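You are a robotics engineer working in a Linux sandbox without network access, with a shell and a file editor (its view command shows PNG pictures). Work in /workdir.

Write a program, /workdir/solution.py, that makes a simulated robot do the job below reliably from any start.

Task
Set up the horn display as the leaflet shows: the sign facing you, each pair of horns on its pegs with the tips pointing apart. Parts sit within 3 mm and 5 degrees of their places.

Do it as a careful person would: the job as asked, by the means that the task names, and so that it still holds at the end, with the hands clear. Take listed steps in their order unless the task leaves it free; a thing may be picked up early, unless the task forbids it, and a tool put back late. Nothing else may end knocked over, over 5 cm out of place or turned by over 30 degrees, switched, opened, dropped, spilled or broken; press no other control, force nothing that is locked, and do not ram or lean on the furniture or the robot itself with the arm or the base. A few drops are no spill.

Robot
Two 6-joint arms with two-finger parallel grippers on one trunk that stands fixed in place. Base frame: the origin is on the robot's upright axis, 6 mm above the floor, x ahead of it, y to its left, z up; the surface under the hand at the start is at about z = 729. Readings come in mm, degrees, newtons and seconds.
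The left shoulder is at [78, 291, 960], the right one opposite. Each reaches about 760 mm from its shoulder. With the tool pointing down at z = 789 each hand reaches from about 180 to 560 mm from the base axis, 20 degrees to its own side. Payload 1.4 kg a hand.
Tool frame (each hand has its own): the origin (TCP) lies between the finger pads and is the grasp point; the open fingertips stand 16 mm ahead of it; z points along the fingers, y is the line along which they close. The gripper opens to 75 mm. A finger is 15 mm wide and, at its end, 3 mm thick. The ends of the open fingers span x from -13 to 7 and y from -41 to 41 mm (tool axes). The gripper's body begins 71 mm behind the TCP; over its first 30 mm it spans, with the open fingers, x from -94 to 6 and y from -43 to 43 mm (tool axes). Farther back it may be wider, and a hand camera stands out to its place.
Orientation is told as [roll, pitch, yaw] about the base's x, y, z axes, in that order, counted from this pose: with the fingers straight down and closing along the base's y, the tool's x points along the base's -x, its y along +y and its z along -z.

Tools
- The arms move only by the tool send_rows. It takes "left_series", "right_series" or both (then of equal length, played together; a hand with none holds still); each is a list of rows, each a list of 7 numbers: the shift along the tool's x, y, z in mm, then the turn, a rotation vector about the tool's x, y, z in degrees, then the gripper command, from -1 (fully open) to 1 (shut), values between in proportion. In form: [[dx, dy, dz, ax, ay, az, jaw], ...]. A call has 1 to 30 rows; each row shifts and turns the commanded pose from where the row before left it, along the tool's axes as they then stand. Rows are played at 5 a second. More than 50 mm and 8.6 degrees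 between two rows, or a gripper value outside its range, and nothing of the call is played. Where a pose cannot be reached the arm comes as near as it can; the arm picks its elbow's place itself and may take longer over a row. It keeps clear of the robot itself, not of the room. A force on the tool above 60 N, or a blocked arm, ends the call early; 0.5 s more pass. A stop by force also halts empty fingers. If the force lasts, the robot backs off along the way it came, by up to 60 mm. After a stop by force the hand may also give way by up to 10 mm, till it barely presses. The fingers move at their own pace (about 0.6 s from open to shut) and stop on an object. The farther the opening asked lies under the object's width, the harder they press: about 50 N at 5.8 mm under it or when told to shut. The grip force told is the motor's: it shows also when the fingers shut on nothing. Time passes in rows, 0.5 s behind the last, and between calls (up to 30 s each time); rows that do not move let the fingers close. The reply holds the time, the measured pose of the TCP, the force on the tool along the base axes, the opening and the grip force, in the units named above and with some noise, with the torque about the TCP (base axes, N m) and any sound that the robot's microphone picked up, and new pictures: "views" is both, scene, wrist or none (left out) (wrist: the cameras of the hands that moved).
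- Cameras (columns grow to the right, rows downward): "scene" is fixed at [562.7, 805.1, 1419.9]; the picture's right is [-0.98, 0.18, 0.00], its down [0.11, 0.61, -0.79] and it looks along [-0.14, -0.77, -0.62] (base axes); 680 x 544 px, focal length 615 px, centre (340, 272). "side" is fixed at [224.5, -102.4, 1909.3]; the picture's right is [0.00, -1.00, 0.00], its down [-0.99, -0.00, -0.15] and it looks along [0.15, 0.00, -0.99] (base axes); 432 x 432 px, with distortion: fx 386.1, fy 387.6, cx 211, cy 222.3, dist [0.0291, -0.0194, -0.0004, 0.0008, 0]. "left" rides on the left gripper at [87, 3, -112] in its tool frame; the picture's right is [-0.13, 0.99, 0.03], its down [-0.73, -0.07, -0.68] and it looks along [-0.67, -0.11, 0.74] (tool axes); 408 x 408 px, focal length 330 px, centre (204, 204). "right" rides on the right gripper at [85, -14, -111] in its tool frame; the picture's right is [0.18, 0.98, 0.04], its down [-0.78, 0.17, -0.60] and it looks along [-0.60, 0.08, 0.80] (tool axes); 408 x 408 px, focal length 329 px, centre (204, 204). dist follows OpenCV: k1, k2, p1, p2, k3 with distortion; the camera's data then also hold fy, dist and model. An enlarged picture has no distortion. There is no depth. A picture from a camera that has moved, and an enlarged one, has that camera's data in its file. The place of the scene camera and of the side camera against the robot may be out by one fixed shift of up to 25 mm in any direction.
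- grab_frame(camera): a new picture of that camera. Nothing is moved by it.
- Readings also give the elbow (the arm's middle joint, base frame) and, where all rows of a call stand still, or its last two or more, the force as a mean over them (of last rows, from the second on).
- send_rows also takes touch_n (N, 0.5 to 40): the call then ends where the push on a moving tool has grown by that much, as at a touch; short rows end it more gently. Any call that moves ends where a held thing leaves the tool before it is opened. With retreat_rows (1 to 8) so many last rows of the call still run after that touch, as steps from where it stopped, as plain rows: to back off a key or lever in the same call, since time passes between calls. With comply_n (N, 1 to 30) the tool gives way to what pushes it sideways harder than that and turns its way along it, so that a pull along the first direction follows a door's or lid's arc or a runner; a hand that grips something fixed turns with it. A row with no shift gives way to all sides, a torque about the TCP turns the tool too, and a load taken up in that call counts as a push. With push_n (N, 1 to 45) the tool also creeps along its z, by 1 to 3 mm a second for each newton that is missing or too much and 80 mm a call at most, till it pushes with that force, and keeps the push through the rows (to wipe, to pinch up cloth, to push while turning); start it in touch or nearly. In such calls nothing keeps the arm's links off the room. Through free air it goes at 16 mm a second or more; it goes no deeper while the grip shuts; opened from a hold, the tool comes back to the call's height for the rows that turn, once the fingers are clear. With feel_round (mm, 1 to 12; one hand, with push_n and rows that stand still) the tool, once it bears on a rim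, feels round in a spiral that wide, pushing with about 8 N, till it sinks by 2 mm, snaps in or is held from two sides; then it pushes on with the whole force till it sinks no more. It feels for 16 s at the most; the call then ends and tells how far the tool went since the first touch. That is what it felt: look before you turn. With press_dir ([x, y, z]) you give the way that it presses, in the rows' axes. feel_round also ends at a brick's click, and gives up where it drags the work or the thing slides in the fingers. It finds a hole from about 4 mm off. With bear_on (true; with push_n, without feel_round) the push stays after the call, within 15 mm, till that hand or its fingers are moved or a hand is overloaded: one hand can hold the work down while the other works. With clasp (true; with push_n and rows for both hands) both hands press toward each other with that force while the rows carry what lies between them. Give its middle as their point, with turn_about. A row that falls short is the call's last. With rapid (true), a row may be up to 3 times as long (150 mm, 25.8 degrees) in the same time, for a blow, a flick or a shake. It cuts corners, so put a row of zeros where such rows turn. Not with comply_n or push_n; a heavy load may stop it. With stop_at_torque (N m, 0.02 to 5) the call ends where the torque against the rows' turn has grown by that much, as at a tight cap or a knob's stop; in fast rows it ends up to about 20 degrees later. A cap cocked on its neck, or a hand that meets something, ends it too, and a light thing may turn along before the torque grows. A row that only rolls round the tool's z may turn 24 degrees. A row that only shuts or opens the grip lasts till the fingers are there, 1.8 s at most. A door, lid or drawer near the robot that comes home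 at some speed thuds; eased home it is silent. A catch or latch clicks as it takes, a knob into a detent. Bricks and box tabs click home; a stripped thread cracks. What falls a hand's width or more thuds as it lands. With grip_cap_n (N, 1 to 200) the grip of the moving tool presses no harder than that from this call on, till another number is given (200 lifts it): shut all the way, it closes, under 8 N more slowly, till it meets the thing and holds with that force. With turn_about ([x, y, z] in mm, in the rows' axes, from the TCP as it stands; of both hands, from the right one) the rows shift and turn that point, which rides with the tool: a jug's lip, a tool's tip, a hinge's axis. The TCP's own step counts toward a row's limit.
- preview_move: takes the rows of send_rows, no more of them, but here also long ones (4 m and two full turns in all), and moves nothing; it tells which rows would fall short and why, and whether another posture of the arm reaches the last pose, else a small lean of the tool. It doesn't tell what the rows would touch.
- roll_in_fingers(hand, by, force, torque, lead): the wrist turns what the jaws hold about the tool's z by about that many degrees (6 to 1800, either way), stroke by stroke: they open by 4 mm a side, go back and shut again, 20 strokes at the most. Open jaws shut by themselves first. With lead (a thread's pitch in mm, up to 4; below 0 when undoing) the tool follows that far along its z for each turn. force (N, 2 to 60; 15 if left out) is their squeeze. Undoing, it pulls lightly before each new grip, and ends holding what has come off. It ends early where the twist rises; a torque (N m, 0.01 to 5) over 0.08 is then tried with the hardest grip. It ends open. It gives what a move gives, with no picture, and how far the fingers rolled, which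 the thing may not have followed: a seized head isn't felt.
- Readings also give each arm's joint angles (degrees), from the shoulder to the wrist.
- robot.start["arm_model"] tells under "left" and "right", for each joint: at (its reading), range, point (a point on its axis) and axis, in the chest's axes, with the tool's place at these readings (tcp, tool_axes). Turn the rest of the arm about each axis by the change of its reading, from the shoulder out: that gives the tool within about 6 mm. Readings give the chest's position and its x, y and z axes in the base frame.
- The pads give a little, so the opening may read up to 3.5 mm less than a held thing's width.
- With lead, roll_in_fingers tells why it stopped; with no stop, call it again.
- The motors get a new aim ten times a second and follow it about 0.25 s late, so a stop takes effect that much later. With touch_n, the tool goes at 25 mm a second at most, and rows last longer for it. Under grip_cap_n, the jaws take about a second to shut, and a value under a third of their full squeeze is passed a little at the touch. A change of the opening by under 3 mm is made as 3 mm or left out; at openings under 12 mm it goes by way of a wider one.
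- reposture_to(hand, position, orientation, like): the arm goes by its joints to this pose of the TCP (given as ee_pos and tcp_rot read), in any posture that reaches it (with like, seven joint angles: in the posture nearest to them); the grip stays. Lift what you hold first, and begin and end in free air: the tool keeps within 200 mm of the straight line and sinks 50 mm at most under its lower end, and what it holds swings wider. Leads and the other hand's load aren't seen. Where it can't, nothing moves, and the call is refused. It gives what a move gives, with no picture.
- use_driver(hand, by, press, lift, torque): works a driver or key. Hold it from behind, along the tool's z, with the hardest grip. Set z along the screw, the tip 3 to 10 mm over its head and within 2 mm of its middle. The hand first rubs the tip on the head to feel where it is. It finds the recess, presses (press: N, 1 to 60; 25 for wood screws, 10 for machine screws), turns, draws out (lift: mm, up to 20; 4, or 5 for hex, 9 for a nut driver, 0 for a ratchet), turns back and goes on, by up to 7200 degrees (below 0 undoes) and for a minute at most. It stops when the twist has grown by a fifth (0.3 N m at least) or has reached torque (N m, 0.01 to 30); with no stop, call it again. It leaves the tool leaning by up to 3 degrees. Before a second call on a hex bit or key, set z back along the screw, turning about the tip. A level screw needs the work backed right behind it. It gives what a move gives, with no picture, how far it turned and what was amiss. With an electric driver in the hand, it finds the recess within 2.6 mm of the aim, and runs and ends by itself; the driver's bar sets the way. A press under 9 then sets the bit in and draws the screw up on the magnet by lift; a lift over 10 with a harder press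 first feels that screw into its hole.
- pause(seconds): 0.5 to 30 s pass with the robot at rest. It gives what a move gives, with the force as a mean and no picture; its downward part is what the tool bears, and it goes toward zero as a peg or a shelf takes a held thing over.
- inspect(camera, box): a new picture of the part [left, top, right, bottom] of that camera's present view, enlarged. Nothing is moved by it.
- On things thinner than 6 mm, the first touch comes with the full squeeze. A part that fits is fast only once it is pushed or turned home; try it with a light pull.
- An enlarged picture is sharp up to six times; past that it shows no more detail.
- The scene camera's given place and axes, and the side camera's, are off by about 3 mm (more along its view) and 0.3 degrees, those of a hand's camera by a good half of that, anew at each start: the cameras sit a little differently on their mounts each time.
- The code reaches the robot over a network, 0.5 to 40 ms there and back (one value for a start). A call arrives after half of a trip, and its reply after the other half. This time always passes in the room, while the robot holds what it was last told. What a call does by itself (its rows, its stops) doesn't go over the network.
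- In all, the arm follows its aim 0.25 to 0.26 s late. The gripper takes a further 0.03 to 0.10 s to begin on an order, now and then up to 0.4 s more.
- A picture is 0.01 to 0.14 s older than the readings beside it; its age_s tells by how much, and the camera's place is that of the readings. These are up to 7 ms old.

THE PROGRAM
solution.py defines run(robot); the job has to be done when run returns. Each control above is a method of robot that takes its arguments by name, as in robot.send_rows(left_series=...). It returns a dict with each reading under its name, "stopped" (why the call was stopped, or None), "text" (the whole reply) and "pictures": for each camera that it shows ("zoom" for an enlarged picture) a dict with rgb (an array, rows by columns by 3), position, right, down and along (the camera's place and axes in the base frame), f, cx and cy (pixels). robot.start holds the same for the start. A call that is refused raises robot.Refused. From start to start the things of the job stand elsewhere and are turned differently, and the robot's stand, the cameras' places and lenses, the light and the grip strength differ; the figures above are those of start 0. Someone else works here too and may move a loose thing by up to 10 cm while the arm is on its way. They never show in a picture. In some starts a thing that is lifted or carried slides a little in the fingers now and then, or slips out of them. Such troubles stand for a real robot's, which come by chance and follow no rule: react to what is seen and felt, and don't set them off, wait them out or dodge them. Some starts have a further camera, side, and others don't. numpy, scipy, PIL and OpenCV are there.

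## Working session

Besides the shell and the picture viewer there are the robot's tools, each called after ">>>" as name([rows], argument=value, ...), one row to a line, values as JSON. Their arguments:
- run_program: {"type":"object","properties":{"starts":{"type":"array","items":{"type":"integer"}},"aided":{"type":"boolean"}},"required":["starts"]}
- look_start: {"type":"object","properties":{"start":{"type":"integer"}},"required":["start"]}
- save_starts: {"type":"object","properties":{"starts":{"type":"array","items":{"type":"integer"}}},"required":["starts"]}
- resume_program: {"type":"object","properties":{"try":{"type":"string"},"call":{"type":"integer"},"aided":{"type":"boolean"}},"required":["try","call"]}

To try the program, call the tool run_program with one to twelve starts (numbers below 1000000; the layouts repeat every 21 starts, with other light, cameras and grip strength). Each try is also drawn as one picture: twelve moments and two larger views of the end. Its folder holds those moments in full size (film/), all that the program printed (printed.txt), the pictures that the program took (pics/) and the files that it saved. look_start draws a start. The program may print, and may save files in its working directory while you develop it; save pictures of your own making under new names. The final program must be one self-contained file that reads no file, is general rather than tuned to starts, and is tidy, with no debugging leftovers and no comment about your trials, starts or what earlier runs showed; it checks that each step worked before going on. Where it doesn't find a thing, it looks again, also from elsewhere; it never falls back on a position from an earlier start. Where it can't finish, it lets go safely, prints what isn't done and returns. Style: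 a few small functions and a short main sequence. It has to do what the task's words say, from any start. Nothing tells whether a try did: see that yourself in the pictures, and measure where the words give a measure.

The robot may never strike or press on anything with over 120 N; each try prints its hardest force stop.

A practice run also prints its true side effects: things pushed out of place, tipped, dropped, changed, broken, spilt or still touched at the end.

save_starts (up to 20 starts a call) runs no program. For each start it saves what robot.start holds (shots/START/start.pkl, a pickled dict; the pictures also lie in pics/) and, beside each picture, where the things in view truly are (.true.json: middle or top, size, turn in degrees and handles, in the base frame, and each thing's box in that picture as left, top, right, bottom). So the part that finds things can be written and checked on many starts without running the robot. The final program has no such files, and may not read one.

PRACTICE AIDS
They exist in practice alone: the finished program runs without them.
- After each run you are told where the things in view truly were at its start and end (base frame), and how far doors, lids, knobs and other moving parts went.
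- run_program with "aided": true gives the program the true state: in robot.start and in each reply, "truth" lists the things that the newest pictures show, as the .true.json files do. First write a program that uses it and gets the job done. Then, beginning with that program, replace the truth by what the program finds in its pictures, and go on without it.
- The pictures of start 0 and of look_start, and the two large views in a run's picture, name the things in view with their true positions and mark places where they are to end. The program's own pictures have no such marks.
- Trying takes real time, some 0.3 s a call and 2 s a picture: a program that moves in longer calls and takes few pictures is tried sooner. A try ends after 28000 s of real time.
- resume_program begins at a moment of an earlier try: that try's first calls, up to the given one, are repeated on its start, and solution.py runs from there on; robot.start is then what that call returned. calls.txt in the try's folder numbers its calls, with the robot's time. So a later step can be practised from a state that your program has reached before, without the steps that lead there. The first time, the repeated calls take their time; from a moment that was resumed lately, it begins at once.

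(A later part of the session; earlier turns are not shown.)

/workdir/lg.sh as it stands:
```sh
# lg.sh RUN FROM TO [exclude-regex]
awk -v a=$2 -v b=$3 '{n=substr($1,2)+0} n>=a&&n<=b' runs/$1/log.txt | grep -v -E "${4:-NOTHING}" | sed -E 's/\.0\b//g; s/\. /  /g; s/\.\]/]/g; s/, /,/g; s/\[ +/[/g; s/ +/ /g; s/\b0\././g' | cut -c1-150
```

View /workdir/tmp/m.png

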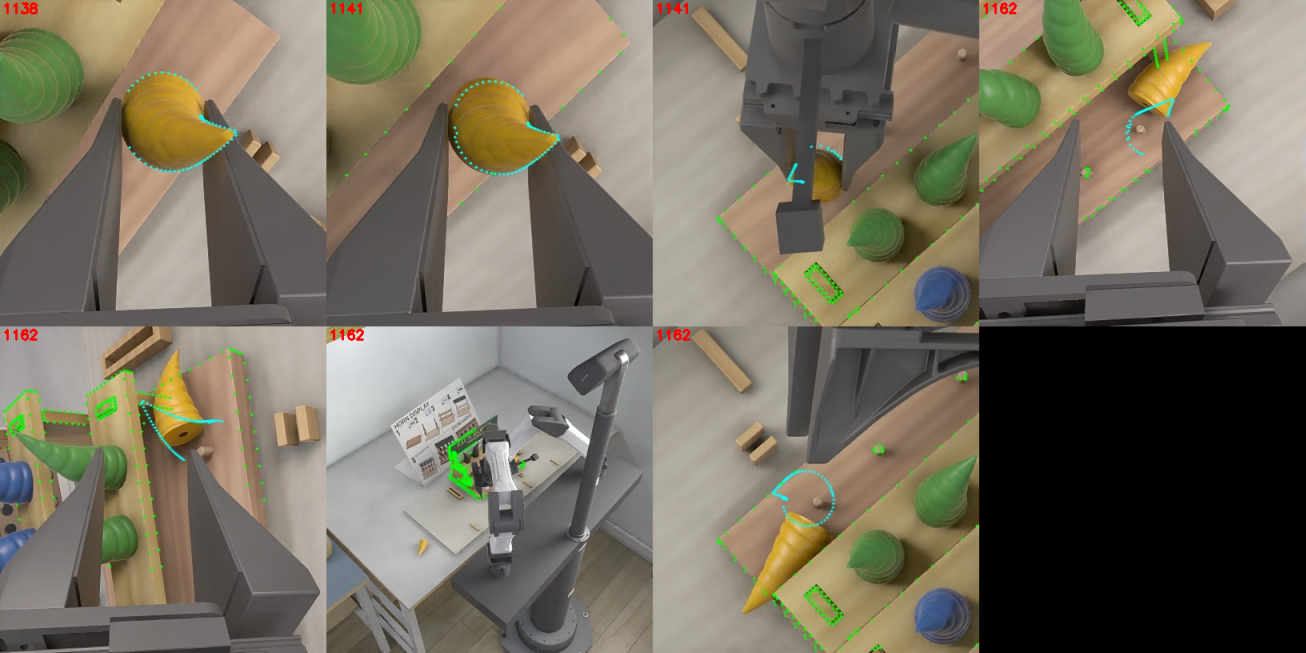

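```bash
cd /workdir && cat cases.py bench.py t21.py; cat devwrap.py; cat exp11.py; ls -la tmp/*.pkl | head -30; df -h . | tail -1
```

```text
# cases.py RUN : replays a try and stores every measure() call's inputs in tmp/cases_RUN.pkl ; load with cases(RUN)
from dev import *
PATCH='''
import pickle
_m=measure;_out=open(OUT,'wb');show=lambda *a:0
def measure(cell,shots,thing,sigma,boards=(),supports=(),*a,**k):
    ix=cell.things.index;A=cell.arms
    def src(s): return A.index(s) if s in A else s
    def scr(f): return (f.world,[j for j in LIMBS if LIMBS[j] is f.shape] or ('cam' if f.shape is CAMERA_BODY else round(2*abs(f.shape.blocks[2][:,1]).min())),[i for i,a in enumerate(A) if f.rides_on(a.tool)])
    d=dict(n=REC.n,scale=cell.scale,things=[(t.world,t.kind,t.colour) for t in cell.things],mat=cell.mat.T,cameras=dict(cell.cameras),mounted=[ix(t) for t in cell.mounted],
      arms=[dict(flaws=a.flaws,bias=a.bias,mount=a.mount,told_mount=a.told_mount,posture=a.posture,opening=a.opening,sensed=a.sensed,held=a.held and ix(a.held)) for a in A],
      holder=[i for i,a in enumerate(A) if thing.parent is a.tool],thing=ix(thing),sigma=sigma,boards=[ix(b) for b in boards],supports=[ix(b) for b in supports],truth=REC.truth,
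      shots=[(src(s),[dict(png=cv2.imencode('.png',v.rgb,[16,1])[1],f=v.f,cx=v.centre[0]+.5,cy=v.centre[1]+.5,T=v.camera.world,screens=[scr(f) for f in v.screens]) for v in vs]) for s,vs in shots])
    r=_m(cell,shots,thing,sigma,boards,supports,*a,**k);d['result']=thing.world;d['shares']=r
    pickle.dump(d,_out);_out.flush();return r
'''
def cases(run):
    f=open(f'/workdir/tmp/cases_{run}.pkl','rb')
    while True:
        try: yield pickle.load(f)
        except EOFError: return
_F=[]
def ortho(T): return step(offset(np.eye(4),T))
def build(d):
    if not _F: _F.append(Fake(0))
    c=Cell(_F[0]);c.scale=d['scale'];c.cameras={k:ortho(T) for k,T in d['cameras'].items()};c.things=[]
    for T,k,col in d['things']: c.things.append(Frame(ortho(T),leaflet_shape() if k=='leaflet' else c.shape(k),kind=k));c.things[-1].colour=col
    c.base=c.things[0];furnish(c);c.mat.T=d['mat'];c.mounted=[c.things[i] for i in d['mounted']];thing=c.things[d['thing']];c.unknown=[]
    for a,e in zip(c.arms,d['arms']):
        a.__dict__.update(e);a.bias=ortho(a.bias);a.held=None;a.sense(a.sensed);a.held=e['held'] and c.things[e['held']]
    for i in d['holder']: thing.attach(c.arms[i].tool)
    shots=[]
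    for s,vs in d['shots']:
        s=c.arms[s] if isinstance(s,int) else s;L=[]
        for v in vs:
            p=dict(v,rgb=cv2.imdecode(v['png'],1))
            if s is None: L.append(View(p,Frame(ortho(v['T'])),[Frame(T,LIMBS[k[0]] if isinstance(k,list) else CAMERA_BODY if k=='cam' else hand_shape(k)) for T,k,_ in v['screens']]))
            else: b=c.blank_view(s);L.append(View(p,b.camera,b.screens))
        shots.append((s,L))
    return c,shots,thing,np.array(d['sigma']),[c.things[i] for i in d['boards']],[c.things[i] for i in d['supports']]
log=show=lambda *a:0
leaflet_shape=functools.lru_cache(None)(leaflet_shape)
if __name__=='__main__':
    for run in sys.argv[1:]: replay(run,patch="OUT='/workdir/tmp/cases_%s.pkl'"%run+PATCH,quiet=True)
# robustness of measure(): python bench.py RUN [kinds] [every]
from cases import *
import dev
np.set_printoptions(precision=1,suppress=True,linewidth=160)
dev.log=dev.show=lambda *a:0
rng=np.random.default_rng(0);R=collections.defaultdict(list);t0=time.time()
import inspect
def grain(view):
    if not hasattr(view,'g'):
        im=cv2.blur(view.rgb.astype(np.float32),(1,5))[::5]
        view.g=np.median(norm(ndimage.gaussian_filter1d(np.log(im+25)@CONTRAST,.9,axis=1,order=1)))
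    return view.g
dev.grain=grain
if os.environ.get('N'): exec(inspect.getsource(dev.edge_peaks).replace('max(0.006, 2.5 * np.median(slope))',os.environ['N']),dev.__dict__)
if os.environ.get('W'): dev.Shape.plainness=lambda s,e:np.ones(len(s.edges))
kinds=sys.argv[2].split(',');every=int(sys.argv[3])
for run in sys.argv[1].split(','):
  for i,d in enumerate(cases(run)):
    kind=d['things'][d['thing']][1]
    if kind not in kinds or i%every or not d['holder'] or abs(np.linalg.det(d['result'])-1)>2e-3: continue
    def go(seat=np.zeros(6),arm=np.zeros(6),T=None):
        c,shots,thing,sigma,boards,sup=build(d)
        if T is not None: thing.T=T[0];thing.parent.T=T[1]
        thing.T=step(seat)@thing.T;thing.parent.T=thing.parent.T@step(arm)
        sh=dev.measure(c,shots,thing,sigma,boards,sup);return c,thing,sh
    c,ref,sh=go();T=(ref.T,ref.parent.world);c,ref,sh=go(T=T);T=(ref.T,ref.parent.world)
    def err(W,H): return norm(joints(c,kind,W)-joints(c,kind,ref.world)).max() if d['boards'] else norm(joints(c,kind,H)-joints(c,kind,ref.T)).max()
    e=[norm(joints(c,kind,d['result'])-joints(c,kind,ref.world)).max()]
    for mm,deg in ((0,0),(4,2),(15,12)):
        a=rng.uniform(0,7);_,t,s=go(np.r_[mm*np.cos(a),0,mm*np.sin(a),0,deg*rng.choice([-1,1]),0],np.r_[rng.normal(0,1.5,3),rng.normal(0,.2,3)],T);e.append(err(t.world,t.T))
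    _,t,f=go(np.r_[0,45*rng.choice([-1,1]),0,0,0,0],T=T)
    R[kind,bool(d['boards'])].append(e+[sh[0],f[0],sh[1:].max() if len(sh)>1 else 1])
    if max(e)>2 and os.environ.get('V'): print(run,d['n'],kind,bool(d['boards']),np.array(e),sh.round(2).tolist(),s.round(2).tolist(),flush=True)
for k,e in R.items(): e=np.array(e);print(k,len(e),'median',np.median(e[:,:4],0),'>1.5:',(e[:,:4]>1.5).sum(0),'>3:',(e[:,:4]>3).sum(0),'share',np.percentile(e[:,4],(0,10,50)).round(2).tolist(),'false',np.percentile(e[:,5],(50,90,100)).round(2).tolist(),'sup %.2f'%e[:,6].min(),'mean',np.minimum(e[:,1:4],2).mean().round(2))
print(time.time()-t0)
from cases import *
import dev
dev.log=dev.show=lambda *a:0
R=collections.defaultdict(list)
for run in sys.argv[1:]:
  for i,d in enumerate(cases(run)):
    c,shots,thing,sigma,boards,sup=build(d);sh=dev.measure(c,shots,thing,sigma,boards,sup)
    R[thing.kind,bool(d['holder']),bool(boards)].append((sh[0],sh[1:].max() if len(sh)>1 else 1,norm(joints(c,thing.kind,d['result'])-joints(c,thing.kind,thing.world)).max()))
    if sh[0]<.6: print(run,d['n'],thing.kind,thing.colour,sh.round(2),d['shares'].round(2))
for k,e in sorted(R.items()): e=np.array(e);print(k,len(e),np.percentile(e[:,0],(0,10,50)).round(2),'sup',np.percentile(e[:,1],(0,10)).round(2),'diff',np.percentile(e[:,2],(50,90,100)).round(1))

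# ---- development wrapper: records every call so that the try can be replayed offline
import pickle as _pk, time as _tm, traceback as _tb, os as _os
cv2.setNumThreads(1)
np.set_printoptions(precision=1,suppress=True,linewidth=200)
_lf=None
def log(*a):
    global _lf
    if _lf is None: _lf=open('log.txt','w')
    print('[%d]'%REC.n,*[round(float(x),2) if isinstance(x,(float,np.floating)) else x for x in a],file=_lf,flush=True)
class Rec:
    def __init__(s,robot):
        s.robot=robot;s.start=robot.start;s.Refused=robot.Refused;s.n=0;s.f=open('rec.pkl','wb');_pk.dump(robot.start,s.f);s.last=robot.start;s.truth=robot.start.get('truth')
    def __getattr__(s,name):
        def call(**k):
            try: r=getattr(s.robot,name)(**k)
            except s.Refused as e:
                _pk.dump((name,k,str(e)),s.f);s.f.flush();log('REFUSED',e);raise
            s.n+=1
            d=dict(r);d['pictures']={c:{**p,'rgb':cv2.imencode('.png',p['rgb'],[16,1])[1]} for c,p in r.get('pictures',{}).items()}
            _pk.dump((name,k,d),s.f);s.f.flush()
            if 'time_s' in r: s.last=r
            if r.get('truth'): s.truth=r['truth']
            return r
        return call
def run(robot):
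    global REC
    REC=robot if type(robot).__name__=='Replay' else Rec(robot);t=_tm.time()
    try: main(REC)
    except Exception:
        if type(robot).__name__=='Replay': raise
        log(_tb.format_exc());print(_tb.format_exc()[-400:])
    import resource
    print('calls',REC.n,'real %.0f cpu %.0f MB %.0f'%(_tm.time()-t,_tm.process_time(),resource.getrusage(0).ru_maxrss/1e3))

def dump_state(cell,name,**extra):
    import sys,types
    def fr(f): return dict(T=f.T,kind=f.kind,colour=f.colour,parent=f.parent is not None,blocks=f.shape.blocks,edges=f.shape.edges)
    _pk.dump(dict(n=REC.n,scale=cell.scale,things=[fr(t) for t in cell.things],fixtures=[fr(t) for t in cell.fixtures],unknown=[fr(t) for t in cell.unknown],mounted=[cell.things.index(t) for t in cell.mounted],
       cameras=cell.cameras,bare=cell.bare_spots,arms=[(a.flaws,a.mount,a.told_mount) for a in cell.arms],pics={k:{**p,'rgb':p['rgb']*0} for k,p in cell.robot.start['pictures'].items()},**extra),open(name,'wb'))
def load_state(robot,path):
    d=_pk.load(open(path,'rb'));robot.start=dict(robot.start,pictures=d['pics'])
    if 'left_ee_pos' not in robot.start: robot.start=dict(robot.pause(seconds=0.5),pictures=d['pics'])
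    cell=Cell(robot);cell.scale=d['scale'];cell.cameras=d['cameras'];cell.bare_spots=d['bare']
    def fr(f):
        t=Frame(f['T'],cell.shape(f['kind']) if f['kind'] in('base',*KIT) else Shape(f['blocks'],f['edges']),cell.base if f['parent'] else None,f['kind']);t.colour=f['colour'];return t
    cell.things=[fr(f) for f in d['things']];cell.base=cell.things[0];cell.fixtures=[fr(f) for f in d['fixtures']];cell.mat=cell.fixtures[-1];cell.unknown=[fr(f) for f in d['unknown']];cell.mounted=[cell.things[i] for i in d['mounted']]
    for a,(a.flaws,a.mount,a.told_mount) in zip(cell.arms,d['arms']): a.sense(a.sensed);a.rest_toward(cell.base.middle)
    return cell,d
def ft(a): return 'F%s g%.1f/%.0f lag%s'%(REC.last[a.hand+'_ft_force'],a.opening,REC.last[a.hand+'_grasp_force'],(a.sensed[:3,3]-a.aim[:3,3]))
def _draw(v,things,scene):
    im=np.ascontiguousarray((255*(v.rgb[...,::-1]/255)**.7).astype('u1'))
    for t in things:
        W=t.world;P=apply(W,t.shape.outline(apply(inv(W),v.eye))[:,:3]);P=P[v.sees(P,scene if t in scene else [t,*scene],t)]
        for u in v.project(P): cv2.circle(im,tuple(np.round(u*16).astype(int)),18,(255,255,0) if t is things[0] else (0,255,0),-1,cv2.LINE_AA,4)
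    return cv2.resize(im,(im.shape[1]*408//im.shape[0],408),interpolation=cv2.INTER_AREA)
def show(views,things,cell):
    if not views: return
    ims=[_draw(v,things,cell.things) for v in views];ims=[np.pad(i,((0,0),(0,max(0,408-i.shape[1])),(0,0)))[:,(max(i.shape[1],408)-408)//2:][:,:408] for i in ims]
    k=3 if len(ims)!=4 else 4;ims+=[ims[0]*0]*(-len(ims)%k if len(ims)>k else 0)
    d='/workdir/tmp/dbg' if type(REC).__name__=='Replay' else 'dbg';_os.makedirs(d,exist_ok=True)
    cv2.imwrite(d+'/%04d.jpg'%REC.n,np.vstack([np.hstack(ims[i:i+k]) for i in range(0,len(ims),k)]))
def judge(robot,colours):
    """aided runs only: true errors of the mounted parts"""
    T={}
    for c in robot.start['pictures']:
        for t in robot.grab_frame(camera=c).get('truth') or []: T[t['name'],tuple(t['centre'])]=t
    T=list(T.values());sd=sorted([t for t in T if 'side' in t['name']],key=lambda t:-t['centre'][1])
    if len(sd)<2: return
    _pk.dump(T,open('end.pkl','wb'))
    a,b=(np.array(t['centre']) for t in sd);s=norm(a-b)/2/SLOT_Y;h=np.degrees(np.arctan2(*(a-b)[1::-1]))-90
    B=pose((a+b)/2,rot(Z*h))@pose(-s*np.array([SLOT_X,0,64.8]));o=[]
    class C: base=Frame(B);scale=s
    for P in places(C,colours):
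        P=P._replace(poses=B@P.poses);c=apply(P.poses[0],s*np.array({'side':Z*64.8,'shelf':Z*0.9,'sign':Z*36,'horn':[3.9,0,32.6]}[P.kind]))
        L=[t for t in T if P.kind in t['name'] and P.colour in t['name']]
        if not L: o.append('?');continue
        t=min(L,key=lambda t:norm(t['centre']-c));y=wrap(t['yaw']+90-heading(P.poses[0]));y=wrap(2*y)/2 if P.kind=='shelf' else y
        o.append('%.0f/%.0f'%(norm(t['centre']-c),y)+('t%d'%t['tilt'])*(t['tilt']>0))
    print('TRUE',*o)
_survey,_fill,_Cell=survey,fill,Cell
DEV={}
def Cell(robot):
    global cell
    if robot.start.get('time_s',1)>0.5:
        globals()['Cell']=_Cell;cell,d=load_state(robot,open('/workdir/resume.txt').read().split()[0]);DEV['colours']=d['colours'];REC.n=d['n'] if type(REC).__name__!='Replay' else 0
    else: cell=_Cell(robot)
    return cell
def survey(cell):
    if 'colours' not in DEV: DEV['colours']=_survey(cell)
    return DEV['colours']
def fill(cell,P):
    if occupant(cell,P): return
    cell.robot.pause(seconds=0.5);dump_state(cell,'state%d.pkl'%REC.n,colours=DEV['colours']);log('#####',P.name,REC.last['time_s'])
    DEV['k']=DEV.get('k',0)+1
    if DEV['k']>COUNT or _os.path.exists('/workdir/STOP') and type(REC).__name__!='Replay': raise Trouble('dev stop')
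    _fill(cell,P)
def main(robot):
    _run(robot)
    if 'colours' in DEV and robot.truth: judge(robot,DEV['colours'])
COUNT=60
-rw-r--r-- 1 agent agent     17081 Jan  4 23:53 tmp/006_start10.pkl
-rw-r--r-- 1 agent agent      1432 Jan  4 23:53 tmp/006_start10_th.pkl
-rw-r--r-- 1 agent agent     17081 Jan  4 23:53 tmp/006_start3.pkl
-rw-r--r-- 1 agent agent      1432 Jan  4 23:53 tmp/006_start3_th.pkl
-rw-r--r-- 1 agent agent     17081 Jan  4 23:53 tmp/006_start4.pkl
-rw-r--r-- 1 agent agent      1432 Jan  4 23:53 tmp/006_start4_th.pkl
-rw-r--r-- 1 agent agent     74775 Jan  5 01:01 tmp/cal2.pkl
-rw-r--r-- 1 agent agent     61287 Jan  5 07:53 tmp/cal_021_start14.pkl
-rw-r--r-- 1 agent agent     67152 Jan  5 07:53 tmp/cal_021_start7.pkl
-rw-r--r-- 1 agent agent     67801 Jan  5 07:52 tmp/cal_023_start21.pkl
-rw-r--r-- 1 agent agent     54783 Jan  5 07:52 tmp/cal_023_start23.pkl
-rw-r--r-- 1 agent agent     46983 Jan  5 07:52 tmp/cal_023_start27.pkl
-rw-r--r-- 1 agent agent     84205 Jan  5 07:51 tmp/cal_023_start31.pkl
-rw-r--r-- 1 agent agent     54788 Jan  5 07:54 tmp/cal_023_start32.pkl
-rw-r--r-- 1 agent agent     76331 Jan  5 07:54 tmp/cal_023_start34.pkl
-rw-r--r-- 1 agent agent     59336 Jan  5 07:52 tmp/cal_024_start28.pkl
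-rw-r--r-- 1 agent agent     61535 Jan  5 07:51 tmp/cal_024_start35.pkl
-rw-r--r-- 1 agent agent     66498 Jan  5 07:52 tmp/cal_024_start42.pkl
-rw-r--r-- 1 agent agent     69100 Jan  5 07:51 tmp/cal_024_start43.pkl
-rw-r--r-- 1 agent agent     61938 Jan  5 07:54 tmp/cal_024_start48.pkl
-rw-r--r-- 1 agent agent     60641 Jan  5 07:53 tmp/cal_024_start50.pkl
-rw-r--r-- 1 agent agent     57389 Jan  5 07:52 tmp/cal_024_start52.pkl
-rw-r--r-- 1 agent agent     68450 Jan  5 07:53 tmp/cal_024_start55.pkl
-rw-r--r-- 1 agent agent 220727507 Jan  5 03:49 tmp/cases_021_start14.pkl
-rw-r--r-- 1 agent agent 100899524 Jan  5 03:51 tmp/cases_021_start2.pkl
-rw-r--r-- 1 agent agent 103892520 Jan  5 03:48 tmp/cases_021_start7.pkl
-rw-r--r-- 1 agent agent   9778915 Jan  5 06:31 tmp/cases_023_start28.pkl
-rw-r--r-- 1 agent agent 257531836 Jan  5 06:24 tmp/cases_023_start31.pkl
-rw-r--r-- 1 agent agent  41351703 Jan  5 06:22 tmp/cases_023_start34.pkl
-rw-r--r-- 1 agent agent    567322 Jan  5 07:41 tmp/held.pkl
/dev/vda        252G   18G   64G  22% /
```

```bash
cd /workdir && rm tmp/cases_021_* tmp/cases_023_*; (nohup python cases.py 026_start79 026_start69 > tmp/c1.log 2>&1 &) ; (nohup python cases.py 026_start76 > tmp/c2.log 2>&1 &) ; for r in 63 69; do echo == $r; awk '/##### sign/{p=1} /##### .*horn/{p=0} p' runs/026_start$r/log.txt | grep -v -E "ease|settle" | sed -E 's/\.0\b//g; s/\. /  /g; s/\.\]/]/g; s/, /,/g; s/\[ +/[/g; s/ +/ /g; s/\b0\././g' | cut -c1-140 | head -75; done
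```

```text
== 63
[526] ##### sign 576.4
[526] == mount 13.37 right sign [0 -88 35.3] [-0 1 -9.9] [0 -14 0]
[535] meas sign [1.66] [[.86,242]] seat [0 0 -.1 -0 0 -0 ] piv [2.5 -1.3 .6]
[542] meas sign [1.62] [[.85,225]] seat [0 0 -.1 0 -0 -0 ] piv [-.3 .2 .5]
[547] grip 18.9 6 [-.9 -.7 .5 0 .2 -.2] F[-.8,-.3,1.5] g18.9/45 lag[1.6 .3 2.6]
[547] TROUBLE the fingers missed the sign
[555] follow_base .72 [-0 .2 .8 -.1 -.2 0 ] .77
[565] meas sign [1.58,1.53] [[.85,446]] seat [.1 -.2 .2 -.1 -.2 -.1] piv [.7 .5 .6]
[565] == mount 14.41 right sign [0 -88 35.3] [-0 1 -9.9] [0 -14 0]
[574] meas sign [1.66] [[.86,251]] seat [-0 0 -.1 0 0 0 ] piv [1.5 -.9 0 ]
[581] meas sign [1.64] [[.87,173]] seat [0 0 -.1 0 0 0 ] piv [.3 .4 .8]
[585] grip 5.5 6 [-.1 -1.3 -1.5 .2 0 -.3] F[.1,.4,2.5] g5.5/50 lag[1.1 .4 2.2]
[595] meas sign [1.57] [[.84,143]] seat [0 .2 -.1 .3 -.1 -.1] piv [-.1 -.2 -.3]
[604] meas sign [1.64] [[.86,203]] seat [-.1 -0 -0 0 -.1 -.1] piv [.1 -.2 -.1]
[611] meas sign [1.39,1.44] [[.83,217],[.82,300],[.67,389]] seat [2 -.3 -2.4 0 -.2 -.1] piv [2.1 -.8 1.5]
[611] off [18.1 -.6 44.5 -.7 .4 .7]
[619] meas sign [1.43,1.38] [[.8,212],[.82,276],[.66,332]] seat [.9 .1 .2 0 -.1 -.1] piv [-.1 .7 -.5]
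[619] off [13 2.1 31.3 .1 .2 .1]
[622] set in [1.6 .8 32.7 1.3 .9 33.2] push [-.5 .6 1.4]
[623] drawn 3 [-0 0 32 -.1 0 33 ] push [3 -0 1.7]
[630] meas sign [1.47,1.43] [[.83,234],[.83,267],[.67,364]] seat [-.1 -.1 -.5 -.2 -.2 .1] piv [-1.2 .1 1.1]
[630] off [12.1 -1.1 29.7 -0 7.9 -0 ]
[630] PLUNGED 0 [-.1 -1.1 32.1 0 -1.1 32 ] rim 33.59 push [4.9 .2 3 ] drift [.4 .4] F[-1.1,.8,-1.4] g5.5/50 lag[5.8 -.4 .6]
[638] meas sign [1.46,1.4] [[.83,220],[.77,291],[.67,356]] seat [-0 0 .3 .1 -0 -.2] piv [1.6 -.9 -1 ]
[638] off [13.1 -3.8 31.8 0 1.4 -0 ]
[641] set in [1.2 .1 33.2 1.3 .1 33.6] push [-.6 -0 1.7]
[642] drawn 3 [.1 .6 32.1 -.3 .6 33.4] push [3.2 .4 1.8]
[649] meas sign [1.48,1.44] [[.84,244],[.83,269],[.67,369]] seat [.1 -0 -.2 -.1 -0 .1] piv [-2 1.2 1.3]
[649] off [12.1 -.5 32.5 -0 8 -.2]
[649] PLUNGED 1 [-1.4 -.3 34.7 -.7 -.4 34.7] rim 33.59 push [4.1 -.2 5.6] drift [.4 .4] F[2.1,-.4,3.7] g5.5/50 lag[4.1 -1.5 2.1]
[657] meas sign [1.44,1.39] [[.79,220],[.82,285],[.68,342]] seat [-.1 .1 0 .1 -.1 -.1] piv [2 -1.7 -1.1]
[657] off [14.7 -2.5 32.3 0 .9 -.4]
[662] set in [3.7 .9 34.1 3.8 .8 34.2] push [1.8 .8 2.3]
[663] drawn 3 [.1 .6 32.4 .4 .6 33.1] push [3.6 .5 2 ]
[670] meas sign [1.43,1.38] [[.83,238],[.83,266],[.66,363]] seat [-0 -.1 0 -.1 -0 .1] piv [-1.3 2.1 1.1]
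[670] off [12.1 -.1 29.3 0 8 -0 ]
[670] PLUNGED 2 [.1 -.1 31.6 .3 -.1 31.8] rim 33.59 push [6 -.9 2.6] drift [.4 .4] F[2.3,.2,-.8] g5.5/50 lag[4.9 -2.1 .3]
[678] meas sign [1.38,1.35] [[.78,217],[.81,291],[.67,348]] seat [-.4 -0 .2 .2 .1 -.1] piv [1.6 -2.4 -.9]
[678] off [13.8 -3.7 33.2 -0 .9 -.3]
[680] set in [2.5 -.3 32.6 2.7 -.3 33.1] push [.2 -.7 1.2]
[681] drawn 3 [.2 -.6 31.7 .7 -.6 32.6] push [3.6 -.7 1.3]
[682] drawn 6 [-.4 -.3 32.7 -.1 -.3 33.7] push [5.9 -.7 2.3]
[689] meas sign [1.45,1.38] [[.81,246],[.84,268],[.67,368]] seat [.1 -0 -.1 -.3 0 .1] piv [-3.3 1.7 1.6]
[689] off [11.4 0 33.2 .3 8.5 -.1]
[689] PLUNGED 3 [-1.9 .3 34.4 -1.8 .2 35.7] rim 33.59 push [3.6 -.9 5.7] drift [.4 .4] F[.3,-.2,6.3] g5.5/50 lag[4 -1.3 3.4]
[697] meas sign [1.42,1.37] [[.8,219],[.81,280],[.68,339]] seat [.1 .1 .2 .2 -.1 -.2] piv [3.7 -2.1 -1.4]
[697] off [14.8 -1.3 31.6 -.1 1 -.1]
[699] set in [3.3 -0 32.8 3.3 -0 33.3] push [.9 -.3 1.1]
[700] drawn 3 [.5 -.3 31.4 .7 -.4 32 ] push [3.8 -.4 1 ]
[701] drawn 6 [-.6 -.1 33.7 -.7 -.1 34.3] push [5.7 -.5 3.3]
[708] meas sign [1.44,1.36] [[.82,240],[.81,267],[.66,362]] seat [.1 -.1 -.2 -.2 -0 .2] piv [-1.9 3.1 1.4]
[708] off [12.1 .8 29.6 .1 8.1 -.1]
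[708] PLUNGED 4 [.2 .8 31.7 .3 .8 32.2] rim 33.59 push [6.4 -1 2.5] drift [.4 .4] F[-.3,.4,-.7] g5.5/50 lag[7.1 -1.3 1.8]
[716] meas sign [1.36,1.35] [[.77,217],[.82,282],[.66,342]] seat [-0 0 .3 .2 0 -.1] piv [1.8 -2.5 -.5]
[716] off [14.3 -2.6 32.5 -.1 .9 -.2]
[718] set in [1.7 -.2 34.1 2 -.3 34 ] push [.1 .2 2.4]
[719] drawn 3 [-.7 .8 32.7 -.9 .8 33.6] push [2.5 .6 2.1]
[726] meas sign [1.45,1.44] [[.82,247],[.84,266],[.68,370]] seat [.2 0 -.2 -.2 -.1 .1] piv [-2.8 1.5 1.7]
[726] off [11 0 33.2 .2 8.5 -0 ]
[726] PLUNGED 5 [-2.2 .3 34.5 -2.3 .3 35.4] rim 33.59 push [2.8 -.5 5.5] drift [.4 .4] F[.9,-.2,4.2] g5.5/50 lag[3.8 -2 3.6]
[734] meas sign [1.42,1.4] [[.82,210],[.82,280],[.69,333]] seat [-.2 -0 .2 .2 -0 -.1] piv [3.2 -1.5 -1.1]
[734] off [12.6 -1 30 -.1 1.2 0 ]
[736] set in [2.6 -1.2 33.3 3 -1.2 34.8] push [-.2 -.3 1.8]
[737] drawn 3 [.2 .9 32 .1 .9 33.6] push [3.4 .8 2 ]
[744] meas sign [1.48,1.43] [[.84,241],[.83,266],[.68,360]] seat [.2 0 -.3 -.2 -.1 0 ] piv [-2.4 .9 1 ]
[744] off [12.1 .9 30.1 -0 8 -0 ]
[744] PLUNGED 6 [0 .9 32.5 .1 .9 32.4] rim 33.59 push [5 1 4] drift [.4 .4] F[1.3,-1,0] g5.5/50 lag[6 -.7 3.3]
[745] TROUBLE the sign did not go into its joints
[752] follow_base .74 [-.1 .4 .6 .1 .1 0 ] .79
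[752] == hand over 9.15 right sign [.1 -90.7 33.9] [0 1.2 -9.9] [0 0 0]
[761] meas sign [1.61] [[.85,302]] seat [-.1 .1 .2 -.1 0 -.1] piv [-.3 -.3 -.3]
[770] meas sign [1.73] [[.89,343]] seat [-0 -0 0 0 0 -0] piv [-.1 -1.1 -1.9]
[778] meas sign [1.73] [[.89,332]] seat [-0 -0 0 0 0 -0] piv [-1.6 -.8 -.4]
[783] grip 5.5 6 [.1 -.3 .1 .1 .2 -.2] F[-.9,.3,-.4] g5.5/50 lag[-2.4 -1.3 1.1]
[791] meas sign [1.7] [[.88,312]] seat [-.1 .2 .1 .3 -0 -0 ] piv [0 0 -.1]
== 69
[472] ##### sign 503.4
[472] == mount 22.4 right sign [0 -61.5 34.5] [-0 1 -9.9] [0 -16 0]
[478] meas sign [1.62] [[.85,194]] seat [-0 0 -.1 -0 0 0 ] piv [-.3 .4 .2]
[484] meas sign [1.66] [[.88,163]] seat [-0 0 -.1 -0 0 0 ] piv [-.9 .5 .9]
[490] grip 5.5 5.85 [.2 -.5 -.4 .1 -.1 0 ] F[.2,.9,1.5] g5.5/46 lag[-.6 -.2 -4.1]
[498] meas sign [1.61] [[.87,120]] seat [-.1 .4 -.4 .2 -0 .2] piv [.4 -.2 -.3]
[502] meas sign [1.52] [[.81,151]] seat [-.1 .1 -.3 .1 -.2 -0 ] piv [-.1 -0 -.1]
[508] meas sign [1.45,1.41] [[.76,186],[.79,292],[.73,233]] seat [.1 -.1 -1.2 -.1 -.2 -.1] piv [-.6 .7 -.7]
[508] off [13.8 .1 37.7 -.4 .4 .1]
[513] meas sign [1.54,1.5] [[.85,180],[.78,289],[.76,164]] seat [.1 0 -.2 .1 .3 -0 ] piv [.3 .2 -1.5]
[513] off [11.2 -.2 32.5 .4 .3 .4]
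[518] set in [2.5 2.2 29.2 1.9 2.3 31.4] push [.1 2.6 -1 ]
[519] drawn 3 [.6 1.5 29.5 .8 1.5 32 ] push [3.4 1.3 .8]
[520] drawn 6 [-.6 1.4 29.7 .3 1.2 31.6] push [5.8 .7 .9]
[525] meas sign [1.39,1.35] [[.72,179],[.8,277],[.78,176]] seat [-1.4 -.9 .8 -.7 -0 -.4] piv [.8 -.6 2 ]
[525] off [12.1 -.8 27.8 .2 5.7 .1]
[525] PLUNGED 0 [1.1 -1 30 .2 -.8 30.6] rim 32.77 push [3.8 1.5 2.7] drift [.5 .3] F[-2.2,-.7,-2.3] g5.5/45 lag[2 1.2 -1.3]
[531] meas sign [1.42,1.38] [[.73,177],[.84,287],[.74,158]] seat [.3 .2 .3 .5 .1 -.1] piv [.5 -3.7 -.8]
[531] off [12.3 -.7 28.5 .2 2 .2]
[538] set in [3.2 1.2 29.8 1.9 1.4 32.1] push [.1 1.7 -.1]
[539] drawn 3 [1.4 1.6 30 .3 1.8 32.1] push [3.7 1.6 1.2]
[540] drawn 6 [-.4 .9 31.1 -1.3 1.1 32.6] push [5.3 .3 2.1]
[545] meas sign [1.46,1.42] [[.78,182],[.79,268],[.75,174]] seat [.5 -0 -.1 -.4 -.3 .1] piv [-.9 3.8 1.1]
[545] off [10.8 3.5 29.5 -.4 6.6 -.4]
[545] PLUNGED 1 [-1.5 3.8 31.9 .8 3.4 30.9] rim 32.77 push [3.3 .7 3.3] drift [.5 .3] F[-3,-.3,1.5] g5.5/46 lag[1.1 .9 -1.9]
[551] meas sign [1.3,1.34] [[.76,179],[.67,292],[.73,167]] seat [1.7 .6 -2.3 1.1 0 .4] piv [2.3 .5 -2 ]
[551] off [10.2 3.8 32 -.4 2.7 -.6]
[556] set in [1.1 .6 32.3 1.3 .6 32.9] push [-1.1 .3 1.7]
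[557] drawn 3 [-.5 1 32.5 -.4 1 33.8] push [2.6 .7 3.2]
[562] meas sign [1.4,1.46] [[.83,189],[.79,266],[.77,184]] seat [-1 .2 1.2 -.4 0 -.1] piv [-2.5 .4 1.2]
[562] off [10.7 -1.6 31.5 .4 7.3 .1]
[562] PLUNGED 2 [-1.5 -1.3 32.4 -2.7 -1.1 34 ] rim 32.77 push [.7 -.6 7 ] drift [.5 .3] F[-4.5,.4,1.1] g5.5/46 lag[-1.3 .8 -.6]
[568] meas sign [1.54,1.49] [[.82,168],[.81,299],[.75,164]] seat [.1 -0 0 .1 0 -0 ] piv [1 -3.2 -1 ]
[568] off [12.1 -3 30.3 .1 1.2 -0 ]
[571] set in [2.2 .6 31.4 2.3 .6 32.4] push [.2 .2 .8]
[572] drawn 3 [.4 .4 30.9 .8 .3 32.3] push [3.5 .2 1.7]
[573] drawn 6 [-2.4 .2 31.3 -1.1 -0 33.1] push [4.5 -.7 2.3]
[578] meas sign [1.53,1.44] [[.85,180],[.82,274],[.78,181]] seat [-0 0 .1 -0 -.1 -0 ] piv [-.3 2.7 1.3]
[578] off [12 1.7 29.9 -.1 7.1 -0 ]
[578] PLUNGED 3 [.1 1.7 32.3 .4 1.6 32.1] rim 32.77 push [3.4 -.4 4.4] drift [.5 .3] F[-2.9,.5,-2] g5.5/46 lag[.6 1.1 -2.2]
[584] meas sign [1.53,1.46] [[.83,171],[.72,299],[.73,159]] seat [.2 -0 -.1 .3 -.1 -0 ] piv [1.7 -.4 -1.3]
[584] off [12.1 1.5 29.7 -.3 1.2 0 ]
[587] set in [1.5 -.8 31.7 1.9 -.9 31.1] push [-.3 -.1 .5]
[588] drawn 3 [-.5 .8 32 -.2 .7 32.2] push [2.7 .5 2.1]
[593] meas sign [1.5,1.41] [[.82,183],[.82,274],[.76,188]] seat [-.5 .1 .2 -.2 .1 0 ] piv [-1.8 -.2 1.2]
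[593] off [12.2 -.5 30.7 .5 7.3 0 ]
[593] PLUNGED 4 [.1 -.6 32.1 -.7 -.4 34 ] rim 32.77 push [3.5 .4 4.9] drift [.5 .3] F[-2.4,-.9,.4] g5.5/46 lag[.8 1.9 -1.1]
[599] meas sign [1.52,1.45] [[.84,172],[.82,296],[.77,166]] seat [.3 -0 .3 0 .1 0 ] piv [.7 -2.5 -.8]
[599] off [12.2 -2.9 29.5 .1 .9 -.2]
[602] set in [2.7 -.1 31.4 2.5 -.1 32 ] push [.6 .6 .7]
[603] drawn 3 [-1.7 .6 31.1 -.6 .4 31.7] push [2.1 .3 1.7]
[608] meas sign [1.44,1.4] [[.77,182],[.81,273],[.76,176]] seat [.1 -.7 .5 -.9 -.1 -.2] piv [.2 2.5 1.8]
[608] off [11.7 2.1 28.7 -.1 6.5 -0 ]
[608] PLUNGED 5 [.3 2 31.2 .6 2 30.8] rim 32.77 push [2.2 -.3 3.2] drift [.5 .3] F[-3.4,.1,-.7] g5.5/46 lag[-.3 1.4 -2.2]
[614] meas sign [1.32,1.36] [[.77,175],[.69,294],[.68,170]] seat [.8 .4 -2.7 1 -.3 .3] piv [1.9 .6 -2 ]
[614] off [10.9 2.6 31.7 -.6 2.4 -.3]
[619] set in [3.1 -.9 31.8 2.7 -.9 32.3] push [.5 -.9 1.3]
[620] drawn 3 [1.2 .2 30.7 1.1 .2 32.5] push [4.1 -.1 1.5]
[621] drawn 6 [.7 1.2 31 -.1 1.3 33 ] push [6.5 .4 2.1]
[622] drawn 9 [-1 1.6 31.9 -2 1.7 34.1] push [7.7 .3 3.1]
[627] meas sign [1.42,1.38] [[.73,186],[.83,271],[.75,179]] seat [-.6 -1.1 .7 -1.1 -.1 -.3] piv [-1.5 -1.3 1.7]
[627] off [11.5 -.9 29.7 1.2 6.3 .3]
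[627] PLUNGED 6 [.9 -1.1 29.5 -2.1 -.6 34.3] rim 32.77 push [4.3 .9 4.4] drift [.5 .3] F[-2.2,-.5,-1.7] g5.5/46 lag[1.7 3.7 -1.4]
[628] TROUBLE the sign did not go into its joints
[635] follow_base .63 [-.2 -.1 .1 .2 -.3 .2] .74
[635] == mount 22.47 right sign [.9 -61.5 31.7] [-.1 1.2 -9.9] [0 -16 0]
[639] meas sign [1.43] [[.76,148]] seat [-0 -.3 -.4 -.1 -.2 -.1] piv [.3 -.1 .1]
[644] meas sign [1.47,1.53] [[.87,177],[.78,293],[.77,172]] seat [-.1 1.6 .7 .9 .4 .3] piv [-.9 -.8 -.9]
[644] off [12.7 1 36.7 -.5 .9 .4]
[649] meas sign [1.58,1.53] [[.86,180],[.81,287],[.75,164]] seat [.1 -0 .1 .1 0 0 ] piv [-.3 1.9 -0 ]
[649] off [12.4 1.8 32.8 .1 .2 .3]
[654] set in [3.1 -.2 31.6 3.8 -.4 33 ] push [.8 -.4 1.3]
[655] drawn 3 [.8 1.5 30.1 .4 1.5 32.6] push [3.9 1 1.3]
[656] drawn 6 [-.8 .6 30.7 -1.5 .7 33 ] push [5.1 -.1 2.1]
[661] meas sign [1.49,1.41] [[.83,178],[.83,282],[.75,180]] seat [-.7 0 -.1 -.1 0 -0 ] piv [.4 .1 -.2]
```

```bash
cd /workdir && sed -n '/^# .*kit\|SLOT_Y *=/,$p' src/shapes.py | head -120; for d in runs/026_start*; do echo -n "${d#runs/026_start}: "; awk '/##### sign/{p=1} /##### .*horn/{p=0} p' $d/log.txt | grep -E "PLUNGED" | sed -E 's/.*PLUNGED ([0-9]) \[ *([^]]*)\] rim ([0-9.]+).*/\2 \3/' | awk '{printf "(%.1f %.1f|%.1f %.1f) ", $1,$4,$3-$7,$6-$7}'; echo; done
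```

```text
# The kit's proportions in mm; the common scale of a kit is measured.
LENGTH, BASE_DEPTH, BASE_HEIGHT = 288.0, 187.9, 17.3
SLOT_X, SLOT_Y, SIDE_THICK, TENON_DEPTH, TAB_HEIGHT, CHAMFER = 26.0, 126.7, 8.6, 14.4, 10.7, 1.6
ROW_X, STEP_Z, PEG_Y = (-68.9, -15.4, 38.3), (34.5, 77.7), (84.6, 34.5, -34.5, -84.6)
SHELF_WIDTH, SHELF_THICK, PEG_HEIGHT, PEG_RADIUS = 49.9, 8.6, 10.4, 2.7
NOTCH_X, NOTCH_WIDTH, NOTCH_Z, POST_TOP = 52.6, 6.5, 121.1, 144.0
SIGN_THICK, SIGN_HEIGHT, SIGN_CUT = 5.75, 72.0, 9.3
MAT_DEPTH, MAT_THICK, PLAN_AT, PLAN_SCALE = 19.2, 10.6, (65.0, -125.0, 0.0), 0.475
HORN_FOOT, HORN_HEIGHT = 1.0, 64.7
HORN_LEAN = (0.0, 0.0, 0.77, 2.73, 5.83, 10.1, 15.66, 22.46)
HORN_GIRTH = (15.6, 14.93, 13.72, 11.85, 9.67, 6.94, 3.98, 0.65)


def pegs(x):
    rims = [circle((x, y, PEG_HEIGHT), PEG_RADIUS, 6) for y in PEG_Y]
    rings = [tube(np.array([(x, y, z) for z in (2.5, 5, 7.5)]), np.full(3, PEG_RADIUS)) for y in PEG_Y]
    return Shape([np.vstack([r[:, :3], r[:, :3] * [1, 1, 0]]) for r in rims], np.vstack(rims), np.vstack(rings))


def board(depth, thickness, hole_x, hole_width):
    """A level board with a hole near each end; its frame lies in its top."""
    x, y = span(0, depth), span(0, LENGTH)
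    holes = [loop(np.insert(rectangle(hole_x, span(side * SLOT_Y, hole_width)), 2, 0, 1)) for side in (-1, 1)]
    return Shape([box(x, y, (-thickness, 0))], np.vstack([prism(rectangle(x, y), 2, -thickness, 0)] + holes))


def tongue(x, width, root, length):
    """A tab or a tenon with a chamfered end."""
    levels = ((0, root), (0, root + length - CHAMFER * np.sign(length)), (2 * CHAMFER, root + length))
    loops = [np.insert(rectangle(span(x, width - less), span(0, SIDE_THICK - less)), 2, z, 1) for less, z in levels]
    return Shape([np.vstack(loops)], np.vstack([*map(loop, loops), *map(line, *loops[:2])]))


def side_shape():
    """The stepped side, post toward +x; its frame lies where its tenon begins."""
    y, end, post, riser, notch, (low, high) = span(0, SIDE_THICK), 66.2, 39.2, -14.5, span(NOTCH_X, NOTCH_WIDTH), STEP_Z
    turns = [(-end, 0), (end, POST_TOP), (notch[1], NOTCH_Z), (notch[0], POST_TOP), (post, high), (riser, low)]
    polygon = [p for (x, z), (_, before) in zip(turns, np.roll(turns, 1, 0)) for p in ((x, before), (x, z))]
    blocks = [((-end, end), low), ((riser, end), high), ((post, end), NOTCH_Z), ((post, notch[0]), POST_TOP),
              ((notch[1], end), POST_TOP)]
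    body = Shape([box(x, y, (0, z)) for x, z in blocks], prism(polygon, 1, *y))
    tabs = [tongue(x - SLOT_X, 23.0, z, TAB_HEIGHT) for x, z in zip(ROW_X[1:], STEP_Z)]
    return sum(tabs, body + tongue(0, 67.2, 0, -TENON_DEPTH))


def sign_shape():
    """The sign, lettering toward -x; its frame lies in the middle of its lower edge."""
    x, y = span(0, SIGN_THICK), span(0, LENGTH)
    cuts = [p for a, b in (span(-SLOT_Y, 10.6), span(SLOT_Y, 10.6))
            for p in ((a, 0), (a, SIGN_CUT), (b, SIGN_CUT), (b, 0))]
    polygon = [(y[0], 0)] + cuts + [(y[1], 0), (y[1], SIGN_HEIGHT), (y[0], SIGN_HEIGHT)]
    blocks = [box(x, y, (SIGN_CUT, SIGN_HEIGHT))] + [
        box(x, (polygon[i][0], polygon[i + 1][0]), (0, SIGN_HEIGHT)) for i in (0, 4, 8)]
    return Shape(blocks, prism(polygon, 0, *x))


def base_shape():
    return board(BASE_DEPTH, BASE_HEIGHT, span(SLOT_X, 68.0), 9.35) + pegs(ROW_X[0])


def shelf_shape():
    return board(SHELF_WIDTH, SHELF_THICK, span(0, 23.9), 9.35) + pegs(0)


def horn_line(t):
    """Centres and radii of the horn, from its foot (0) to its tip (1), which leans toward +x."""
    lean, girth = CubicSpline(np.linspace(0, 1, len(HORN_LEAN)), [HORN_LEAN, HORN_GIRTH], 1)(t)
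    return np.column_stack([lean, 0 * t, HORN_FOOT + HORN_HEIGHT * t]), girth


def horn_shape():
    rings = tube(*horn_line(np.linspace(0, 1, 37)))
    rings[0, 4:7] = Z
    hoops = [circle(r[:3], 0.96 * r[3] - 0.2, 10, r[4:7])[:, :3] for r in rings[::6]]
    tip = [*(rings[-1, :3] + 0.3 * rings[-1, 4:7]), *Y]
    return Shape([np.vstack(pair) for pair in zip(hoops, hoops[1:])],
                 np.vstack([circle(np.zeros(3), rings[0, 3], 40), tip]), rings[1:], 0.3)


def mat_shape():
    x, y = span(0, 315), span(0, 806)
    return Shape([box(x, y, (-MAT_THICK, 0))], prism(rectangle(x, y), 2, -MAT_THICK, 0), rough=0.8)


def plan_shape():
    """The leaflet's drawing of the display from above, in the same axes as the display."""
    x, y = span(0, BASE_DEPTH), span(0, LENGTH)
    horns = [circle((row, peg, 0), HORN_GIRTH[0], 8) for row in ROW_X for peg in PEG_Y]
    outline = loop(np.insert(rectangle(x, y), 2, 0, 1), 2)
    return Shape([box(x, y, (-2, 0))], np.vstack([outline] + horns), rough=0.6).scaled(PLAN_SCALE)


def leaflet_shape():
    """The leaflet, +x up its face from the middle of its foot."""
    x, y = (0, 298), span(0, 418)
    outline = loop(np.insert(rectangle(x, y), 2, 0, 1), 3)
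    return Shape([box(x, y, (-6, 0))], np.vstack([outline, plan_shape().edges + [*PLAN_AT, 0, 0, 0]]), rough=0.6)


def kit_shape(kind, scale):
    makers = {"base": base_shape, "side": side_shape, "shelf": shelf_shape, "sign": sign_shape, "horn": horn_shape}
    return makers[kind]().scaled(scale)


class Frame:
    """Something with a pose, given in its parent's frame or else in the robot's."""

    def __init__(self, T, shape=None, parent=None, kind=""):
        self.T, self.shape, self.parent, self.kind, self.colour = T, shape, parent, kind, ""

    @property
    def world(self):
        return self.parent.world @ self.T if self.parent else self.T

    @property
    def middle(self):
        return apply(self.world, self.shape.middle)

    @property
63: (-0.1 0.0|-1.5 -1.6) (-1.4 -0.7|1.1 1.1) (0.1 0.3|-2.0 -1.8) (-1.9 -1.8|0.8 2.1) (0.2 0.3|-1.9 -1.4) (-2.2 -2.3|0.9 1.8) (0.0 0.1|-1.1 -1.2) (-1.0 -3.4|-0.8 2.4) (-0.1 -0.1|-4.0 -3.7) 
64: (-0.1 0.6|0.5 -3.7) (0.7 1.3|0.6 -7.7) (0.3 -2.0|-3.8 1.0) (0.5 -0.1|-3.9 -2.2) (-10.1 -6.5|3.6 -0.9) (0.5 0.5|-3.7 -4.4) 
66: (0.9 0.8|-6.2 -4.7) 
69: (1.1 0.2|-2.8 -2.2) (-1.5 0.8|-0.9 -1.9) (-1.5 -2.7|-0.4 1.2) (0.1 0.4|-0.5 -0.7) (0.1 -0.7|-0.7 1.2) (0.3 0.6|-1.6 -2.0) (0.9 -2.1|-3.3 1.5) (1.4 0.4|-3.6 -2.5) 
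71: (0.3 0.4|-5.4 -4.7) 
73: (0.1 0.2|-5.0 -5.0) 
74: (0.2 0.2|-3.9 -3.9) 
76: (-0.1 0.5|-5.7 -4.4) 
77: (0.2 0.6|-4.6 -5.3) 
79: 
82: (1.0 0.6|-5.7 -4.8) 
83: (0.1 -4.2|-3.3 1.0) (0.3 0.5|-3.9 -4.1) 
```

```bash
cd /workdir && bash lg.sh 026_start76 1149 1156; bash lg.sh 026_start79 215 300 "settle" | tail -32; sleep 240; ls -la tmp/cases_*; cat tmp/c1.log tmp/c2.log
```

```text
[1149] meas horn [1.27,1.21,1.23,1.21,.83,1.14,1.13,1.16,1.08,1.2] [[.66,104],[.72,33]] seat [-.1 -0 .1 0 .1 -.1] piv [.7 -1.3 .2]
[1149] off [.7 -3 6.3 .1 -0 .1]
[1149] PLUNGED 0 [-3 -.5 6.3 -3 -.5 6.3] rim 10.76 push [0 -.1 -.1] drift [1 -.1] F[-.5,-.6,-.3] g28/17 lag[.1 2.3 -.6]
[1150] righted [.6 -2.9 6.5 -0 -.1 .1] F[1.6,-.2,.2] g28/17 lag[.3 2.4 -.3]
[1151] ease [-0 -0 -3.7] push [-.3 -1.4 1.8] [-2.4,.8,5.2]
[1152] ease [-0 -0 -7.5] push [1.9 -3.5 3.4] [-.5,0,5.3]
[215] ease [15.7 -9.3 -12 ] push [-0 -.4 .4] [.2,-.4,-.1]
[217] grip 8.1 8.76 [-.3 .9 .7 -.1 -.5 .3] F[.2,0,-.4] g8.1/42 lag[-.5 1.1 -1.1]
[223] meas side [1.61] [[.83,528]] seat [.1 .1 -0 -.1 -0 0 ] piv [.1 -.1 -.1]
[223] == mount 3.97 left side [-42.9 -.1 20.8] [7.5 0 -6.6] [0 0 0]
[228] meas side [1.42,1.31] [[.74,298]] seat [.7 -.1 .1 .1 .1 .1] piv [0 -.3 -.2]
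[231] meas side [1.35,1.27] [[.74,284],[.23,62]] seat [.5 0 .1 0 -0 0 ] piv [-.4 -.8 -.1]
[231] off [-.8 .4 28.9 .2 .5 -.1]
[231] TROUBLE the place for the side is not where it should be
[233] ease [0 0 7.5] push [-.5 .3 -2.1] [1.5,-1.5,-.3]
[234] ease [0 0 15] push [-.4 .6 -2.5] [-.2,-.9,.7]
[239] follow_base .57 [.1 .2 .4 0 -.3 -0 ] .69
[239] == mount 3.82 left side [-42.3 0 21.7] [7.5 0 -6.6] [0 0 0]
[241] meas side [1.34,1.22] [[.69,299]] seat [-.3 -0 -0 -0 -0 -0 ] piv [-.1 -.1 -.4]
[244] meas side [1.11,.94,.95,1.15,1.25,1.27] [[.7,296],[.66,69]] seat [1 0 3.7 -.2 -.4 .1] piv [.4 .3 -0 ]
[244] off [1.5 1.5 27.4 .2 .1 -.2]
[245] ease [-.7 -.9 -4.4] push [.8 .2 .2] [1.1,-2.1,.5]
[246] ease [-1.4 -1.7 -8.8] push [-.1 .5 -.1] [.5,.5,.1]
[248] meas side [1.49,1.36] [[.76,277],[.9,55]] seat [-0 .1 .4 -.1 -.2 0 ] piv [.4 .4 .1]
[248] off [.8 1.3 18.7 .2 -.5 .1]
[253] rub? [-.7 1.5 10.5 -.7 1.8 10.6] push [1.1 .7 .1] [-.5,-1.1,2.3]
[255] meas side [1.46,1.41] [[.74,255],[.92,40]] seat [.1 -.1 -.2 .2 .1 -0 ] piv [-.3 -.4 -.3]
[255] off [-1.6 1.1 10.9 -.4 -0 .1]
[255] PLUNGED 0 [-1.6 .8 10.8 -1.6 .9 10.9] rim 14.66 push [.7 .6 .8] drift [.5 -.3] F[-.5,-1.1,2.3] g8.1/42 lag[.2 2.2 -.5]
[256] righted [-.4 2 10 -.4 -0 .1] F[-1.3,1,2] g8.1/42 lag[.6 2.6 -1.3]
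[257] ease [0 -0 -5.5] push [1.2 -1 4.7] [-.9,1.1,3.7]
[267] meas side [.33,.29,.31] [[.13,833],[.62,157]] seat [-1.4 0 .2 .6 0 -0 ] piv [-.1 -1.1 -1.6]
[267] AUDIT .13 [-1.4 0 .2 .6 0 -0 ]
[267] TROUBLE the side is not in its place
[273] follow_base .64 [.1 -.1 .2 -0 .1 -0 ] .66
[278] meas side [.33,.29,.38] [[.18,683],[.55,197]] seat [-2.3 5.5 -24.9 9.1 -11.4 -19.8] piv [-.1 -.3 -.3]
[285] look_for 110 .21 [62.8 -110.3 29 10.7 18.5 161.4]
-rw-r--r-- 1 agent agent 119423952 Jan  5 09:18 tmp/cases_026_start69.pkl
-rw-r--r-- 1 agent agent 160160614 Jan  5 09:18 tmp/cases_026_start76.pkl
-rw-r--r-- 1 agent agent  23807433 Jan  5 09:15 tmp/cases_026_start79.pkl
```

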